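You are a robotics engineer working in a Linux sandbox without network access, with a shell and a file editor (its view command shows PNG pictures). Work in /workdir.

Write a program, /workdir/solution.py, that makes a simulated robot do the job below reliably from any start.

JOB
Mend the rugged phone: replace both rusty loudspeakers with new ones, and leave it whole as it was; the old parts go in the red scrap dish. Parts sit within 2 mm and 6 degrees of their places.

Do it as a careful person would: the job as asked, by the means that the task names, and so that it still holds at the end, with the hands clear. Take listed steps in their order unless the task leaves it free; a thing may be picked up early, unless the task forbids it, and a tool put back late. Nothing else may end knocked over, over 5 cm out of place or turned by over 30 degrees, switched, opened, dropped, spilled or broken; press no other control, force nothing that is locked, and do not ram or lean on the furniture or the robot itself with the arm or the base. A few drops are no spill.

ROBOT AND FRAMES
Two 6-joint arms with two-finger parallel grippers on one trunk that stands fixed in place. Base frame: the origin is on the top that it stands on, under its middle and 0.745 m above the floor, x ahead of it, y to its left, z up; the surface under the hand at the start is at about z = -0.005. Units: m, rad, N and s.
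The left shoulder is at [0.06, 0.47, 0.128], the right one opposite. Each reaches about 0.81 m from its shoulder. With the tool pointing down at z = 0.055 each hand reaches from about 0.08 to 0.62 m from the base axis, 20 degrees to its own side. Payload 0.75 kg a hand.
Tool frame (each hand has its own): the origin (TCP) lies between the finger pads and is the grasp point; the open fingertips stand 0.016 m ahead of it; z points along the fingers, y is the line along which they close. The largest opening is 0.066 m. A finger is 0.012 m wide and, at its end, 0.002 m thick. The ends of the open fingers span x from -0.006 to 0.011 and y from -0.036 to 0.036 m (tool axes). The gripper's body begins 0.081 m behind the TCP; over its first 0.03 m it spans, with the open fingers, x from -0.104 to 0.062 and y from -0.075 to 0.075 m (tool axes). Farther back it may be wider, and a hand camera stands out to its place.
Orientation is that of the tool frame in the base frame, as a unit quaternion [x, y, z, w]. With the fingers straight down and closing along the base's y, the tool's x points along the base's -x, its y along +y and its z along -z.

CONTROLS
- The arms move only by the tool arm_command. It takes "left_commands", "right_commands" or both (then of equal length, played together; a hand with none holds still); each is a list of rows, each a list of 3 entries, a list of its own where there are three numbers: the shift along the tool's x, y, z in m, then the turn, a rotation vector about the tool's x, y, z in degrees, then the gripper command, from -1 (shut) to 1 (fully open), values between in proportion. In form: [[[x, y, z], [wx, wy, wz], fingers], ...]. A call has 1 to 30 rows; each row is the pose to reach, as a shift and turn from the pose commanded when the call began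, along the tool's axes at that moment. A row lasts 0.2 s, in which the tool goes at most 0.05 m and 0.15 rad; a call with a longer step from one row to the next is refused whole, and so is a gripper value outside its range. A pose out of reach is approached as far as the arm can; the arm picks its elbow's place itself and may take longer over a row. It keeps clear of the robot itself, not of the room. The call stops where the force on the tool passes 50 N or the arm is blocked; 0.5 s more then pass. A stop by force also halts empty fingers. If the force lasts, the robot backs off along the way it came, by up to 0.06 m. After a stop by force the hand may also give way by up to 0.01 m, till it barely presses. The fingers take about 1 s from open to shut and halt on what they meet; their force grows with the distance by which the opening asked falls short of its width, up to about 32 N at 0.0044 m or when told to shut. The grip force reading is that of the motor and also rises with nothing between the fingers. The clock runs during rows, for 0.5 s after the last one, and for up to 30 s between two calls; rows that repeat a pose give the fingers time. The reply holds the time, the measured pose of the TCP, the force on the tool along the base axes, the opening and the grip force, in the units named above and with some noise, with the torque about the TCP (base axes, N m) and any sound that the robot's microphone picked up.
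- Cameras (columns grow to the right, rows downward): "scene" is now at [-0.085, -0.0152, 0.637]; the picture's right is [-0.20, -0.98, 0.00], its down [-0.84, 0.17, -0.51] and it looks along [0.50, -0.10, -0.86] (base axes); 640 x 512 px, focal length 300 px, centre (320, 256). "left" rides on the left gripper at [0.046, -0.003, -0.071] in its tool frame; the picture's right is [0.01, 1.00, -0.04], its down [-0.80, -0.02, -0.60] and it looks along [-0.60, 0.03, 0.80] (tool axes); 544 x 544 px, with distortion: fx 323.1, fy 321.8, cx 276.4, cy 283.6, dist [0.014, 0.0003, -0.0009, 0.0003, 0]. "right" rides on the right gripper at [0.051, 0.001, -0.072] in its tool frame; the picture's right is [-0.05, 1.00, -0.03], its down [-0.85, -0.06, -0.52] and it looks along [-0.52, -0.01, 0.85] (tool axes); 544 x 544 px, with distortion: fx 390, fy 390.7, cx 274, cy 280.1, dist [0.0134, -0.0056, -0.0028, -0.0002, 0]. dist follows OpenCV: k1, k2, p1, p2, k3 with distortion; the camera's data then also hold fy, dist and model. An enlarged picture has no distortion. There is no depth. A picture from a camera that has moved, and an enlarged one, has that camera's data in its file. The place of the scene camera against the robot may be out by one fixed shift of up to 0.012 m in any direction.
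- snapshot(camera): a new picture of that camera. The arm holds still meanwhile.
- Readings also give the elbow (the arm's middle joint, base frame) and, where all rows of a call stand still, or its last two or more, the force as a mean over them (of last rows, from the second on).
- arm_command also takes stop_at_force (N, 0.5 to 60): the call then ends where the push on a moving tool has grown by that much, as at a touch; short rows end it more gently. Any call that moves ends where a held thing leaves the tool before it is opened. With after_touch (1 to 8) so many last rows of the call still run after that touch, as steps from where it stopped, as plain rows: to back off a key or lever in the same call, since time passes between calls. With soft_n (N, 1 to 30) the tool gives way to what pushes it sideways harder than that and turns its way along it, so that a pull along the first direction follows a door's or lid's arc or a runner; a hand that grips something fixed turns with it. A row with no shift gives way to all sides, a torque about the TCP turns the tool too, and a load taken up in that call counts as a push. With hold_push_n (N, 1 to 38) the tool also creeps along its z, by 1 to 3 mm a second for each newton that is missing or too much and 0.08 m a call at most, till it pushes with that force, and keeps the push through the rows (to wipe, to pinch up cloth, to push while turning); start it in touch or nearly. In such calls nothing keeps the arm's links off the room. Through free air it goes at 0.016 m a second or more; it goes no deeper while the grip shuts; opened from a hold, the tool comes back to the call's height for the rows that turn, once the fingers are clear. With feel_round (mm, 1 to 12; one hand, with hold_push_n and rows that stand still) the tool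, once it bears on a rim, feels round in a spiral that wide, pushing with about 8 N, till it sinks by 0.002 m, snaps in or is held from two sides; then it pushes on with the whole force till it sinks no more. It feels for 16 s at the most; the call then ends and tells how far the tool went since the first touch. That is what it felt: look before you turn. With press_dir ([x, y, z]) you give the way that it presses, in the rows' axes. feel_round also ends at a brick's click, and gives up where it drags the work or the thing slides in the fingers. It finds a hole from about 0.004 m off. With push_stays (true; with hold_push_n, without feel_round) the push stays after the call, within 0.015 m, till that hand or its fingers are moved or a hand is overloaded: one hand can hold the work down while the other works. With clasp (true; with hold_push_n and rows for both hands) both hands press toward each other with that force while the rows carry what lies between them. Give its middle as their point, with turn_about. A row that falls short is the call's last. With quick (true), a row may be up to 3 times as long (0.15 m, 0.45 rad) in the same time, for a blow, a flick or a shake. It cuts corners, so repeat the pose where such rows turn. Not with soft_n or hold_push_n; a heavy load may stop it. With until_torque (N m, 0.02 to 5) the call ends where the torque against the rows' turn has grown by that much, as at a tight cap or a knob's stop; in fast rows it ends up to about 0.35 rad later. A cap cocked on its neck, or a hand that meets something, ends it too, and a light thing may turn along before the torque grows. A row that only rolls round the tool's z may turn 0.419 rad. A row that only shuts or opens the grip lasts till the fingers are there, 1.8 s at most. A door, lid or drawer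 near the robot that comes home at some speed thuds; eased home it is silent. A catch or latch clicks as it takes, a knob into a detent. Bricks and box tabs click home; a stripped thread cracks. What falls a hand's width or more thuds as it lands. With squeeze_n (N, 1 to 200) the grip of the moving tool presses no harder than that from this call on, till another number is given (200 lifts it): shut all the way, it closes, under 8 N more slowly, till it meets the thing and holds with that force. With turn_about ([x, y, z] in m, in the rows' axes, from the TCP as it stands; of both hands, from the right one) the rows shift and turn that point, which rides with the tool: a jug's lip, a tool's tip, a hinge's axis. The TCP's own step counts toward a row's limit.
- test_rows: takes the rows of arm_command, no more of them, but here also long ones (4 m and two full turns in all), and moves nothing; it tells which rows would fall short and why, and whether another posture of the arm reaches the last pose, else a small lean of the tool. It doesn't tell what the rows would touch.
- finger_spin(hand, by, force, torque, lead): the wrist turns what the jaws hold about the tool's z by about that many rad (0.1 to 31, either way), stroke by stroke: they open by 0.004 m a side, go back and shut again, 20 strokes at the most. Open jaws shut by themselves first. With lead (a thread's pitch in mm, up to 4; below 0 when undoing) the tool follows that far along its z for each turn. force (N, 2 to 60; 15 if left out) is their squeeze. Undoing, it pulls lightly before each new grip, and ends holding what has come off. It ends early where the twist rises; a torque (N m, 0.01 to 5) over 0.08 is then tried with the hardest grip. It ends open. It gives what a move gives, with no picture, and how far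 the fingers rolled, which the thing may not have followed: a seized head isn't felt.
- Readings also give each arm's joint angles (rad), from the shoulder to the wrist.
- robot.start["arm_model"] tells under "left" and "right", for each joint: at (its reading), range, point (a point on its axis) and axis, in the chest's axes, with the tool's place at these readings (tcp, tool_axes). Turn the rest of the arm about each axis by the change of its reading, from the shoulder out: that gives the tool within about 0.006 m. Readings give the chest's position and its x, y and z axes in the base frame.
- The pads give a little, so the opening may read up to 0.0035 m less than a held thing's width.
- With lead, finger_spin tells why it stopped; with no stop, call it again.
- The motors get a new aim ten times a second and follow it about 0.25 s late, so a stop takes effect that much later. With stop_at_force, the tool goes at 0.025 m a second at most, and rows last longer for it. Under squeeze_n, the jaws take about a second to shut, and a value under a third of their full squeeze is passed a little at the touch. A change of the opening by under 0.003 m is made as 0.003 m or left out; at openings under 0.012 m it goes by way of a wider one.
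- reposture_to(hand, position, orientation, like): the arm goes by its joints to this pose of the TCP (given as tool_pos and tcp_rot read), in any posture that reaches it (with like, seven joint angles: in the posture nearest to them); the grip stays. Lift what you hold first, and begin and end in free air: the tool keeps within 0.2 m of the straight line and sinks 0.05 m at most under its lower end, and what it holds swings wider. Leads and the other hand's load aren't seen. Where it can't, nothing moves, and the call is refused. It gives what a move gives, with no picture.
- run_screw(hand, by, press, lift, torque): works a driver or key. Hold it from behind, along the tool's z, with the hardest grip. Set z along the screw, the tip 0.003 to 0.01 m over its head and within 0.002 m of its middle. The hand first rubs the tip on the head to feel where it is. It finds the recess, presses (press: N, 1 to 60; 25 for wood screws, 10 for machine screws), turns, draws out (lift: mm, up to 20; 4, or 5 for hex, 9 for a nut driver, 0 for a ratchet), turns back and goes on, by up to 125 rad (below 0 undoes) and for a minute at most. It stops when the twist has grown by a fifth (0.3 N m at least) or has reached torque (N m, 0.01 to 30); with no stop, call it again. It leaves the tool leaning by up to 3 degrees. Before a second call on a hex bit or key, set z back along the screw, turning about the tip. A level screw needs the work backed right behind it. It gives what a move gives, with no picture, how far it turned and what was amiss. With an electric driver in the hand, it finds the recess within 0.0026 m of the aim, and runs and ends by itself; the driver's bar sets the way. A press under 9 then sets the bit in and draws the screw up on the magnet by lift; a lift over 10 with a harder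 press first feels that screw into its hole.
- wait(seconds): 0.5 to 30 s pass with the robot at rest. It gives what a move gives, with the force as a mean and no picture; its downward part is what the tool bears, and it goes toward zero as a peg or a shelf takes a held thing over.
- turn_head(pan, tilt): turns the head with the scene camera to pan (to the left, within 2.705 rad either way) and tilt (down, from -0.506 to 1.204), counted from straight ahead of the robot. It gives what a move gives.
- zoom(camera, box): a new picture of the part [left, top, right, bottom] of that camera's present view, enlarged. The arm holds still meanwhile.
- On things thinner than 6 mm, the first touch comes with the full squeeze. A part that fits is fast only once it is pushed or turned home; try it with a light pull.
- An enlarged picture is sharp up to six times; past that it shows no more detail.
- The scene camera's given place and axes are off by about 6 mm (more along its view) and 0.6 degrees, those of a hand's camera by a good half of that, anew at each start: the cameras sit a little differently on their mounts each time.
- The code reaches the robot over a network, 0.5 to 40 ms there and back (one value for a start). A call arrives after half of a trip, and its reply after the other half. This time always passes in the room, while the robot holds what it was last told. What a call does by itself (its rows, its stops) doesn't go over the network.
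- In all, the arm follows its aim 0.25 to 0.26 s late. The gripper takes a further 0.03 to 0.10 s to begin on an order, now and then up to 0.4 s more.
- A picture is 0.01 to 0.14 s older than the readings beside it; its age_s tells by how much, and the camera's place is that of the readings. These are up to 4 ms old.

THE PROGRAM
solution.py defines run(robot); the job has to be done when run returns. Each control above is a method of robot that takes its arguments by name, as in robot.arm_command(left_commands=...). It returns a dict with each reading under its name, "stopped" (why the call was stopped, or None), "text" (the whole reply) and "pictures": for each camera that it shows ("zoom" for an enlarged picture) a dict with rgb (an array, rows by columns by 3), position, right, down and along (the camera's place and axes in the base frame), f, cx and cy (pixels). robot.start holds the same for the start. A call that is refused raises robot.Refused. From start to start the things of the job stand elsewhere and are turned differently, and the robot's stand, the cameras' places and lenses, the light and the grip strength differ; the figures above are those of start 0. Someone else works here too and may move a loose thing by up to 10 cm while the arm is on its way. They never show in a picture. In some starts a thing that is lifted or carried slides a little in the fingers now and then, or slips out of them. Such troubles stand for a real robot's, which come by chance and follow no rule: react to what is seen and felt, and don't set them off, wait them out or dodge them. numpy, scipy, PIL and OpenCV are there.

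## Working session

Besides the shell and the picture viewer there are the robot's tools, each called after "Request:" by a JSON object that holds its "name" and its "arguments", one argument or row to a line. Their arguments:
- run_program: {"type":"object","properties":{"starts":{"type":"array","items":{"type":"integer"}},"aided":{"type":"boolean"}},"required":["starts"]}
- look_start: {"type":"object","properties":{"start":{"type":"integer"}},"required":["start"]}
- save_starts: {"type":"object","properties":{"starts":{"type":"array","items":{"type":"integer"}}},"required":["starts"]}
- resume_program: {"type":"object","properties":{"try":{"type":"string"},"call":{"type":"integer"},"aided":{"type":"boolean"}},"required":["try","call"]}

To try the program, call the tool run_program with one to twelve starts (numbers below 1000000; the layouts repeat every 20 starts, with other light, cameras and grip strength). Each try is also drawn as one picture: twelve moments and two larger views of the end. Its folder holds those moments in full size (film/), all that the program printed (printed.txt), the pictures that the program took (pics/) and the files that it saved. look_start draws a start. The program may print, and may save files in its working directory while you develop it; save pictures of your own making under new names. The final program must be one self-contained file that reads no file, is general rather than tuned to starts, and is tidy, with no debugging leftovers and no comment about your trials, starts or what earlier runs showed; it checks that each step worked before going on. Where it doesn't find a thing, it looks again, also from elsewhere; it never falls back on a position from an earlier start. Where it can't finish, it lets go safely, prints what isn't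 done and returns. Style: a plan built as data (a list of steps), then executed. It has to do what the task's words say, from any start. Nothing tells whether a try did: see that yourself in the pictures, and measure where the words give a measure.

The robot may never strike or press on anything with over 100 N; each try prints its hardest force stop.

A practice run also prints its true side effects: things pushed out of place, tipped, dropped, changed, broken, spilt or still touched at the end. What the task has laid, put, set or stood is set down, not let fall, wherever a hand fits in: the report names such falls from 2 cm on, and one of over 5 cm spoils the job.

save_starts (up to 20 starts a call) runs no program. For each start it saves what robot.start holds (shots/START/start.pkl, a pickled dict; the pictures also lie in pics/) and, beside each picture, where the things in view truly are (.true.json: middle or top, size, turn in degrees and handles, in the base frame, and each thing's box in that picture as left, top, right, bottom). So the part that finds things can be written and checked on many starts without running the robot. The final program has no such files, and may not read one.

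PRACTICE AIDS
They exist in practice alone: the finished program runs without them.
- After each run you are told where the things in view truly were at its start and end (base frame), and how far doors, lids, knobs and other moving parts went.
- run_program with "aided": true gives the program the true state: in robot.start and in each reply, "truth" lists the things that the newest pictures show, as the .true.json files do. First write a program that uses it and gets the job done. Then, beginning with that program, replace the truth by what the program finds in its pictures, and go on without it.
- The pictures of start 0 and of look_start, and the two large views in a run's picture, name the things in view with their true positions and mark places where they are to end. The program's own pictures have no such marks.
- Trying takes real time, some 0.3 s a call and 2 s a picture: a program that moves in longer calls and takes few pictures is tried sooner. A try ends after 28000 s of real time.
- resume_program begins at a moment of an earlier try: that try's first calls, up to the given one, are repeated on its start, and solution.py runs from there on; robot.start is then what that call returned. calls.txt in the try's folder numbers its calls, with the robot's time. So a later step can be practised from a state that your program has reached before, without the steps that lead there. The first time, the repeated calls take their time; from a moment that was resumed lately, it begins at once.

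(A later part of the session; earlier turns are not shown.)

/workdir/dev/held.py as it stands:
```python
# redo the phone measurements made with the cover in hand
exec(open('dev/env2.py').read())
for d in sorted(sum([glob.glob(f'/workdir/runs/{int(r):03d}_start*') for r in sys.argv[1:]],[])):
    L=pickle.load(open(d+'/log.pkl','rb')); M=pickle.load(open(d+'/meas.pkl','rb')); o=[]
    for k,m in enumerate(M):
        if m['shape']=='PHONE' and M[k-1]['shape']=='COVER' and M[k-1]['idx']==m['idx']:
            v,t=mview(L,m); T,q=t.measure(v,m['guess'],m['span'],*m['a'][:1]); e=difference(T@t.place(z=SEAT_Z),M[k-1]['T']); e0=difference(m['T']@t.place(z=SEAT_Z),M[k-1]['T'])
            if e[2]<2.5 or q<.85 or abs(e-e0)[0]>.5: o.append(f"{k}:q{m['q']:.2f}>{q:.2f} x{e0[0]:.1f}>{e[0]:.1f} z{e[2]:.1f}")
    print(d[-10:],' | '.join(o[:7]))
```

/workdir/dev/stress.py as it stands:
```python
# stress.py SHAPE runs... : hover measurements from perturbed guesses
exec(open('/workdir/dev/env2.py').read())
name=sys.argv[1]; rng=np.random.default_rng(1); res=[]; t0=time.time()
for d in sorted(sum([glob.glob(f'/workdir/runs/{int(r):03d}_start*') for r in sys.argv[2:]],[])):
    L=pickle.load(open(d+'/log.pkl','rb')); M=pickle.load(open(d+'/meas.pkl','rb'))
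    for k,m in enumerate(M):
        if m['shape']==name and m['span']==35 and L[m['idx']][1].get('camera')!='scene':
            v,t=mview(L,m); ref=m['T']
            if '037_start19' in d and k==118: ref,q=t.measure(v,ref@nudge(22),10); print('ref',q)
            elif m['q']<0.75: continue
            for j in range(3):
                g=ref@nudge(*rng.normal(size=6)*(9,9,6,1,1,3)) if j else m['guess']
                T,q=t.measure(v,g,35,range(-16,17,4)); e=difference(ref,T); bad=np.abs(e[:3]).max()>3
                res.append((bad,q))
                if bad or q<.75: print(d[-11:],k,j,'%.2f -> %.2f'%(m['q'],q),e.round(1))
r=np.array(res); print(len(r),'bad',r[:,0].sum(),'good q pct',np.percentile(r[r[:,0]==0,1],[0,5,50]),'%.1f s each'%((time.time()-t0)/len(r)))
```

```bash
cd /workdir && for k in 1.5 1; do sed -i -E "s/\(-1, 2, 0\), \(-[0-9.]+, 0, 1\)/(-1, 2, 0), (-$k, 0, 1)/" src/b_vision.py; echo KEY $k; python3 dev/held.py 36 37 41 | sed -E 's/q[0-9.]+>/q/g; s/x-?[0-9.]+>/x/g' | cut -c1-130;  python3 dev/stress.py PHONE 36 37 | tail -4; done
```

```text
KEY 1.5
36_start10 138:q0.98 x-3.9 z15.1 | 146:q0.97 x0.5 z0.8
36_start12 118:q0.83 x0.3 z0.8
36_start13 124:q0.99 x0.2 z0.7
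36_start16 232:q1.00 x0.7 z0.7
036_start6 158:q0.99 x-4.8 z14.4 | 164:q0.97 x0.3 z0.9
036_start7 144:q0.99 x-3.0 z14.1 | 150:q0.95 x0.6 z0.8
37_start14 106:q1.00 x6.0 z13.8 | 112:q0.97 x-0.8 z0.7 | 114:q0.98 x0.1 z0.9 | 128:q0.84 x-3.5 z14.3 | 130:q0.82 x2.5 z11.0 | 136:
37_start15 138:q0.87 x-0.6 z4.2 | 142:q0.85 x0.9 z0.7
37_start17 119:q0.95 x0.7 z0.7
37_start18 147:q0.99 x0.8 z0.6
37_start19 157:q0.99 x0.8 z0.8
37_start23 171:q0.96 x0.8 z0.8
41_start28 354:q0.97 x0.1 z0.6
41_start37 
41_start42 651:q0.84 x0.7 z0.9 | 653:q0.84 x0.8 z1.1 | 655:q0.85 x0.8 z1.2 | 657:q0.86 x0.8 z1.4 | 663:q0.82 x0.8 z1.0 | 665:q0.85
ref 1.0
117 bad 0.0 good q pct [0.8  0.85 0.94] 0.4 s each
KEY 1
36_start10 138:q0.98 x-3.9 z15.1 | 146:q0.97 x0.6 z0.7
36_start12 110:q0.79 x-10.5 z13.6 | 118:q0.89 x0.3 z0.8
36_start13 124:q0.96 x0.1 z0.8
36_start16 232:q1.00 x0.7 z0.8
036_start6 158:q0.93 x-4.8 z14.3 | 164:q0.94 x0.2 z0.9
036_start7 142:q0.84 x-12.7 z16.6 | 150:q0.98 x-0.8 z0.8
37_start14 106:q1.00 x6.0 z13.9 | 112:q0.98 x-0.9 z0.8 | 114:q1.00 x0.2 z0.9 | 128:q0.84 x-3.5 z14.4 | 130:q0.82 x2.4 z11.5 | 136:
37_start15 138:q0.83 x-0.6 z4.2 | 142:q0.89 x0.9 z0.7
37_start17 119:q0.97 x0.7 z0.7
37_start18 147:q0.99 x0.8 z0.7
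37_start19 157:q0.99 x0.8 z0.8
37_start23 171:q1.00 x0.8 z0.9
41_start28 354:q0.99 x0.1 z0.6
41_start37 
41_start42 651:q0.89 x0.7 z1.0 | 653:q0.90 x0.8 z1.2 | 655:q0.92 x0.7 z1.3 | 657:q0.93 x0.7 z1.5 | 663:q0.91 x0.7 z1.1 | 665:q0.91
ref 1.0
117 bad 0.0 good q pct [0.79 0.86 0.95] 0.4 s each
```

```bash
cd /workdir && sed -i -E "s/\(-1, 2, 0\), \(-[0-9.]+, 0, 1\)/(-1, 2, 0), (-1.5, 0, 1)/" src/b_vision.py && wc -l src/* && cat build.sh
```

```text
   77 src/a_head.py
  227 src/b_vision.py
   49 src/c_shapes.py
  104 src/d_things.py
  402 src/e_arm.py
   65 src/f_scene.py
  490 src/g_job.py
 1414 total
#!/bin/bash
cd /workdir; cat src/[a-y]_*.py > solution.py
if [ "$1" = dev ]; then cat dev/tail.py >> solution.py; echo "MAX_SETBACKS=${2:-99}" >> solution.py
 if [ -n "$3" ] && [ "$3" != - ]; then echo "RESUME=('$3',$4)" >> solution.py; fi
 if [ -n "$5" ]; then cat $5 >> solution.py; fi
fi
python3 lint.py solution.py
```

```bash
cd /workdir && cat src/a_head.py src/b_vision.py src/c_shapes.py
```

```text
"""Replace both rusty loudspeakers of the rugged phone.

The scene camera finds the things; the hand cameras then measure each thing
against the fingertips, because the arms' own readings are off by millimetres.
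A part that no single arm can carry all the way is laid down where the other
arm can take it.  Poses are 4x4 matrices in metres; the shapes, and places on
them, are given in millimetres at nominal size, and their angles in degrees.
"""
from collections import namedtuple
from itertools import product

import cv2
import numpy as np
from scipy.spatial.transform import Rotation


class Setback(Exception):
    """Something was not as expected; the step may be tried again."""


# ------------------------------------------------------------------ geometry

MM = 1e-3
UP = np.array([0.0, 0.0, 1.0])


def pose(rotation=np.eye(3), position=(0, 0, 0)):
    matrix = np.eye(4)
    matrix[:3, :3], matrix[:3, 3] = rotation, position
    return matrix


def inverse(T):
    return pose(T[:3, :3].T, -T[:3, :3].T @ T[:3, 3])


def apply(T, points):
    return np.asarray(points, float) @ T[:3, :3].T + T[:3, 3]


def turn(vector):
    return cv2.Rodrigues(np.asarray(vector, float))[0]


def turn_vector(rotation):
    return Rotation.from_matrix(rotation).as_rotvec()


def nudge(x=0, y=0, z=0, about_x=0, about_y=0, about_z=0):
    """The pose for a shift in millimetres and a rotation vector in degrees."""
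    return pose(turn(np.radians([about_x, about_y, about_z])), np.array([x, y, z]) * MM)


def difference(A, B):
    """The nudge that leads from pose A to pose B."""
    D = inverse(A) @ B
    return np.r_[D[:3, 3] / MM, np.degrees(turn_vector(D[:3, :3]))]


def raised(T, millimetres):
    return nudge(z=millimetres) @ T


def levelled(T):
    return pose(turn(UP * np.arctan2(T[1, 0], T[0, 0])), T[:3, 3])


def distance(A, B):
    """The level distance between two poses."""
    return np.linalg.norm(A[:2, 3] - B[:2, 3])


def stance(heading=0, lean=0, roll=0):
    """Fingers down, closing across the heading, the wrist leaning back from it."""
    return nudge(about_z=heading) @ nudge(about_y=180 - lean) @ nudge(about_z=roll)


# -------------------------------------------------------------------- vision
# An edge is a row of a point, its tangent, its outward direction and a key:
# the mix of red, green and blue that is greater inside the edge than outside.

DARK, LIGHT = (-1, -1, -1), (1, 1, 1)
RED, GREEN, BLUE, YELLOW = (2, -1, -1), (-1, 2, 0), (-1.5, 0, 1), (1, 1, -2)
WARM, BROWN, NOT_RED, NOT_BLUE = (1, 0, -1), (0, 1, -1), (-1, 0, 0), (0, 0, -1)
SIDES = np.array([(1, 0, 0), (0, 1, 0), (-1, 0, 0), (0, -1, 0)])
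SURE = 0.7  # the share of agreeing edges from which a thing counts as seen
WIDE, NARROW = (14, 10, 7, 5, 3, 2, 2), (5, 4, 3, 2, 2)  # pixels searched in the rounds of a fit


def straight(start, end, outward, key, count):
    """Edges spread along a straight line, short of its ends."""
    start, along = np.array(start, float), np.subtract(end, start)
    points = start + (np.arange(count)[:, None] + 0.8) / (count + 0.6) * along
    return np.c_[points, np.tile(np.r_[along / np.linalg.norm(along), outward, key], (count, 1))]


class View:
    """A picture with its camera; poses given to it are in the camera's frame."""

    def __init__(self, picture):
        self.image = cv2.GaussianBlur(np.asarray(picture["rgb"], np.float32), (0, 0), 0.7)
        axes = np.column_stack([picture["right"], picture["down"], picture["along"]])
        self.pose = pose(turn(turn_vector(axes)), picture["position"])
        self.focal = np.array([picture["f"], picture.get("fy", picture["f"])])
        self.centre = np.array([picture["cx"], picture["cy"]]) - 0.5
        self.distortion = picture.get("dist", np.zeros(5))
        self.clear = np.zeros(self.image.shape[:2], np.uint8)
        self.clear[4:-4, 4:-4] = 1

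    def project(self, points):
        depth = np.maximum(points[..., 2], MM)
        x, y = points[..., 0] / depth, points[..., 1] / depth
        k1, k2, p1, p2, k3 = self.distortion
        r2 = np.minimum(x * x + y * y, 2.5)
        gain = 1 + r2 * (k1 + r2 * (k2 + r2 * k3))
        bent = [x * gain + 2 * p1 * x * y + p2 * (r2 + 2 * x * x),
                y * gain + 2 * p2 * x * y + p1 * (r2 + 2 * y * y)]
        return np.stack(bent, -1) * self.focal + self.centre

    def sample(self, pixels):
        return cv2.remap(self.image, pixels.astype(np.float32), None, cv2.INTER_LINEAR,
                         borderMode=cv2.BORDER_REPLICATE)

    def shows(self, pixels):
        index = np.clip(pixels + 0.5, 0, np.array(self.clear.shape[::-1]) - 1).astype(int)
        return self.clear[index[..., 1], index[..., 0]] > 0

    def hide(self, corners):
        """Leave out what a convex body covers; its corners are in the base frame."""
        pixels = self.project(apply(inverse(self.pose), corners))
        hull = cv2.convexHull(np.round(pixels).astype(np.int32))
        cv2.fillConvexPoly(self.clear, hull, 0)
        cv2.polylines(self.clear, [hull], True, 0, 7)

    def plan(self, T, half, cell):
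        """The plane z = 0 of T as seen from above, and where the picture shows it."""
        x, y = np.meshgrid(*(np.arange(-n, n + 1) * cell for n in half))
        pixels = self.project(apply(T, np.stack([x, y, 0 * x], -1)))
        return self.sample(pixels), self.shows(pixels)

    def trace(self, T, edges, reach):
        """For each edge: its pixel, its normal, how far off it is found, and its contrast."""
        pixels, ahead, outside = (self.project(apply(T, edges[:, :3] + 1e-4 * step))
                                  for step in (0, edges[:, 3:6], edges[:, 6:9]))
        along = (ahead - pixels) / (np.linalg.norm(ahead - pixels, axis=1)[:, None] + 1e-12)
        normal = along[:, ::-1] * [1, -1]
        normal *= np.where((normal * (outside - pixels)).sum(1) < 0, -1, 1)[:, None]
        steps = np.arange(-reach - 2, reach + 2.1, 0.5)
        probe = pixels[:, None] + steps[:, None] * normal[:, None]
        colours = sum(self.sample(probe + side * along[:, None]) for side in (-1.2, 0, 1.2)) / 3
        keys = edges[:, 9:] / np.linalg.norm(edges[:, 9:], axis=1)[:, None]
        profile = (colours * keys[:, None]).sum(-1)
        fall, steps = profile[:, :-4] - profile[:, 4:], steps[3:-3]
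        before, middle, after = fall[:, :-2], fall[:, 1:-1], fall[:, 2:]
        peaks = np.where((middle >= before) & (middle > after), middle, 0)
        best = np.arange(len(edges)), (peaks * np.exp(-0.5 * (steps / reach) ** 2)).argmax(1)
        bend = np.minimum(before[best] - 2 * middle[best] + after[best], -1e-6)
        offset = steps[best[1]] + np.clip(0.25 * (before[best] - after[best]) / bend, -0.5, 0.5)
        return pixels, normal, offset, peaks[best] * self.shows(pixels)

    def fit(self, guess, edges_at, doubt, reaches, least=0.5):
        """Refine a pose on the edges in the picture; also give the share of them that agree.

        The doubt tells how far the guess may be off, as a nudge.  Hidden edges do not
        count against the fit as long as the least share of all edges shows.
        """
        T, trust = guess, 1 / np.square(doubt)
        for reach in reaches:
            edges = edges_at(T, reach < 3)
            pixels, normal, offset, contrast = self.trace(T, edges, reach)
            slopes = np.array([((self.project(apply(T @ nudge(*step), edges[:, :3])) - pixels)
                                * normal).sum(1) / 0.01 for step in 0.01 * np.eye(6)]).T
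            change, drift, found = np.zeros(6), difference(guess, T), contrast > 4
            for width in np.geomspace(reach, max(reach / 6, 0.4), 8):
                weighted = slopes.T * found / (1 + ((slopes @ change - offset) / width) ** 2)
                change = np.linalg.solve(weighted @ slopes + np.diag(trust),
                                         weighted @ offset - trust * drift)
            T = T @ nudge(*change)
        return T, np.mean([self.agreement(T, edges_at(T, fine), least) for fine in (False, True)])

    def agreement(self, T, edges, least):
        """The share of the edges that are found; those across a thing weigh as much as those along it."""
        pixels, _, offset, contrast = self.trace(T, edges, 2)
        shown, across = self.shows(pixels), np.abs(edges[:, 6]) > 0.7
        weights = 1 / (8 + np.where(across, shown[across].sum(), shown[~across].sum()))
        share = (weights @ ((contrast > 4) & (np.abs(offset) < 1.2)) + 1e-9) / (weights @ shown + 1e-9)
        return share * min(1, (shown.sum() + 1e-9) / (least * len(edges) + 1e-9))

    def painted(self, points, colour):
        """The share of some points that have about this colour."""
        tint = np.log((self.sample(self.project(points)[None])[0] + 20) / np.add(colour, 20))
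        return np.mean((np.ptp(tint, axis=1) < 0.3) & (np.abs(tint.mean(1) + 0.4) < 0.6))

    def spot(self, guess, shape, scale, span, headings, count=1):
        """Match a shape's likeness round a guess; give its poses at the best places."""
        cell, matches = shape.cell * scale * MM, []
        for heading in headings:
            T = guess @ nudge(about_z=heading)
            likeness = shape.likeness(inverse(T)[:3, 3] / (scale * MM))
            room = int(span / cell)
            half = np.array(likeness.shape[1::-1]) // 2 + room
            plan, shown = self.plan(T @ nudge(z=shape.height * scale), half, cell)
            if not shown.any():
                continue
            plan[~shown] = plan[shown].mean(0)
            mix = np.float32(shape.faces[0].key if shape.plain else np.eye(3))
            scores = cv2.matchTemplate(cv2.GaussianBlur(plan, (0, 0), 0.8) @ mix, likeness @ mix,
                                       cv2.TM_CCOEFF_NORMED)
            for _ in range(count):
                _, score, _, place = cv2.minMaxLoc(scores)
                matches.append((score, T @ nudge(*np.subtract(place, room) * cell / MM)))
                cv2.circle(scores, place, int(shape.half[0] / shape.cell), -1, -1)
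        best = []
        for score, T in sorted(matches, key=lambda match: -match[0]):
            if score > 0.2 and all(np.hypot(*difference(T, other)[:2]) > shape.half[0] for other in best):
                best.append(T)
        return best[:count]


class Face(namedtuple("Face", "x y z length width radius colour key wall chamfer near fine wraps density",
                      defaults=(None, 0, 0, "foot", False, False, 1))):
    """A level rectangle with round corners; with a wall it is the top of a block.

    near: which edge stands out on a wall that faces the camera ("foot", "crease" or None).
    fine: it repeats closely, so it only serves to sharpen a fit.
    wraps: it goes on round the corner at its +x side, and has no edge there.
    density: how closely its edges are probed.
    """

    def rim(self):
        """The edges all round the face, in millimetres."""
        centre, inner = np.array(self[:3], float), np.array([self.length, self.width, 0]) / 2
        inner[:2] -= self.radius
        key, edges = self.key or DARK, []
        for out in SIDES[int(self.wraps):]:
            along = np.cross(UP, out)
            middle, half = centre + out * (inner + self.radius), along * inner
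            count = max(1, int(self.density * np.linalg.norm(half) ** 0.7))
            edges.append(straight(middle - half, middle + half, out, key, count))
            for angle in np.radians([20, 70] if self.radius > 2 else []):
                ray = out * np.cos(angle) + along * np.sin(angle)
                edges.append([np.r_[centre + (out + along) * inner + self.radius * ray,
                                    np.cross(UP, ray), ray, key]])
        return np.vstack(edges)

    def corners(self):
        return np.array([(self.x + i * self.length / 2, self.y + j * self.width / 2, self.z - drop)
                         for i, j, drop in product((-1, 1), (-1, 1), (0, self.wall))])

    def covers(self, points, eye):
        """Which of the points this block hides from the eye."""
        hidden = np.zeros(len(points), bool)
        for z in (self.z, self.z - self.wall / 2):
            share = (z - points[:, 2:]) / (eye[2] - points[:, 2:])
            crossing = np.abs((points + share * (eye - points))[:, :2] - (self.x, self.y))
            hidden |= ((crossing < (self.length / 2 + 0.5, self.width / 2 + 0.5)).all(1)
                       & (points[:, 2] < z - 2))
        return hidden


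class Shape:
    """A thing as faces from the bottom up, with its origin in the middle of its foot."""

    def __init__(self, faces, size, cell, least=0.7, tilt=13, margin=3, plain=False):
        self.faces, self.rims = faces, [face.rim() for face in faces]
        self.least = least  # the share of its edges that must show
        self.tilt = tilt  # the doubt in its tilt, in degrees for each centimetre of doubt in its place
        self.plain = plain  # it is known only by its outline and its colour
        self.cell, self.margin = cell, margin  # of its likeness, in millimetres and in cells
        self.half, self.height = np.array(size[:2]) / 2, size[2]
        self.block = Face(0, 0, size[2], size[0], size[1], 0, None, wall=size[2]).corners()

    def edges(self, T, scale, fine):
        """The edges that show when the thing stands at T before the camera, in metres."""
        eye, parts = inverse(T)[:3, 3] / (scale * MM), []
        for face, rim in zip(self.faces, self.rims):
            if face.key is None or (face.fine and not fine):
                continue
            profile = ((face.chamfer, 0), (0, face.chamfer), (0, face.wall))
            points = np.array([rim[:, :3] - inset * rim[:, 6:9] - drop * UP for inset, drop in profile])
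            sight = np.arctan2(((points - eye) * rim[:, 6:9]).sum(-1), eye[2] - points[..., 2])
            facing = sight.argmax(0) == 2
            crease, shown = facing & (face.near == "crease"), ~facing | (face.near is not None)
            points = np.where(crease[:, None], points[:2].mean(0), points[sight.argmax(0), range(len(rim))])
            for block in self.faces:
                if block.wall and block is not face:
                    shown &= ~block.covers(points, eye)
            keys = np.where(crease[:, None], LIGHT, face.key)
            parts.append(np.c_[points * scale * MM, rim[:, 3:9], keys][shown])
        return np.vstack(parts)

    def likeness(self, eye):
        """A small painting of the thing, as the eye sees it in the plane of its top."""
        half, fine = (self.half / self.cell - 0.5).astype(int) + self.margin, 4
        canvas = np.full((*(2 * half[::-1] + 1) * fine, 3), (100, 115, 135), np.uint8)
        for face in self.faces:
            rays = face.corners() - eye
            flat = eye[:2] + rays[:, :2] * (self.height - eye[2]) / rays[:, 2:]
            cells = ((flat / self.cell + half + 0.5) * fine).astype(np.int32)
            cv2.fillConvexPoly(canvas, cv2.convexHull(cells), face.colour)
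        small = cv2.resize(canvas, None, fx=1 / fine, fy=1 / fine, interpolation=cv2.INTER_AREA)
        return cv2.GaussianBlur(small.astype(np.float32), (0, 0), 0.9)


# -------------------------------------------------------------------- shapes

BLACK, STEEL, SILVER = (45, 45, 48), (125, 125, 130), (160, 160, 165)
ORANGE, RUST = (205, 105, 35), (100, 66, 38)
SEAT_Z, JAW_X, JAW_Z = 24.5, 70.8, 23.4  # on the phone, from the middle of its holder's foot


def speaker_faces(body, body_key, grille, grille_key, pad, pad_key, slot_key):
    slots = [Face(-3, y, 8.2, 7.5, 1, 0, BLACK, slot_key, fine=True) for y in range(-10, 11, 2)]
    pads = [Face(7.2, y, 8.05, 5.7, 7.1, 0, pad, pad_key, wraps=True, density=3) for y in (-6, 6)]
    return [Face(0, 0, 8, 19.9, 29.9, 2.5, body, body_key, 7.5, 0.25, near=None),
            Face(-3, 0, 8.2, 10, 24.1, 0, grille, grille_key, density=2)] + pads + slots


def toppled(colour, key):
    """The shapes of a loudspeaker on its back and on its side."""
    return [Shape([Face(0, 0, size[2], *size[:2], radius, colour, key, size[2], 0.5, density=2)],
                  size, 1.3, tilt=tilt, plain=True)
            for size, radius, tilt in (((20, 30, 8), 2.5, 4), ((8, 30, 20), 0, 0.1))]


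HOLDER = [Face(0, 0, 11.5, 176.3, 84.3, 6.8, STEEL, WARM, 12, 1, near="crease"),
          *(Face(x, 0, JAW_Z, 13.6, 39.5, 0, (45, 85, 165), BLUE, 11.6, 0.7, density=2)
            for x in (-JAW_X, JAW_X)),
          Face(83, 0, 26, 9, 16, 0, SILVER, None, 14)]
BODY = Face(0, 0, 24.8, 128, 58, 7.3, BLACK, DARK, 3, 1.1)
INSIDE = [Face(0, 0, SEAT_Z, 120, 50, 3.5, (110, 110, 112)),
          Face(46.7, 0, 25.5, 22.8, 44.5, 0, (40, 90, 55), (-2, 2, -1)),
          Face(40, 2.5, 28.7, 5.9, 30.9, 0, SILVER, LIGHT),
          Face(51, -5, 28.5, 9.9, 13.9, 0, SILVER, LIGHT),
          Face(50, 13, 31, 12, 12, 0, BLACK, None, 5),
          Face(-47, 0, 32.5, 20, 30, 0, (95, 80, 70), None, 8),
          Face(21, 0, 32.5, 20, 30, 0, (95, 80, 70), None, 8),
          Face(-13, 0, 31.85, 38, 38, 2, SILVER, None, 7.5),
          Face(-13, 15, 31.85, 38.4, 3.8, 0, (220, 175, 30), YELLOW),
          Face(-13, -3, 31.85, 29.9, 21.9, 0, (65, 65, 68), DARK)]
BACK = [Face(0, 0, 12.1, 128.1, 57.9, 7.3, ORANGE, WARM, 12.4, 1.6),
        Face(50.1, 13, 12.1, 17.1, 17.1, 4.3, BLACK, NOT_RED)]
BARS = [Face(-53.2 + 4 * k, 0, 12.1, 1.8, 32.2, 0, (150, 75, 25), NOT_RED, fine=True) for k in range(6)]

PHONE = Shape(HOLDER + [BODY] + INSIDE, (176, 84, 30), 2.0, least=0.1, tilt=0.3)
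COVER = Shape(BACK + BARS, (128, 57.9, 12.1), 2.5, least=0.3, tilt=2)
NEW = Shape(speaker_faces(BLACK, DARK, (190, 190, 195), LIGHT, (200, 160, 70), YELLOW, DARK),
            (20, 30, 8), 1.3)
RUSTY = Shape(speaker_faces(RUST, BROWN, (108, 70, 42), None, (100, 190, 150), GREEN, NOT_RED),
              (20, 30, 8), 1.3, margin=0)
DISH = Shape([Face(0, 0, 15, 96, 96, 9.5, (165, 50, 50), RED, 15)], (96, 96, 15), 2.5, least=0.35, tilt=0.6)
```

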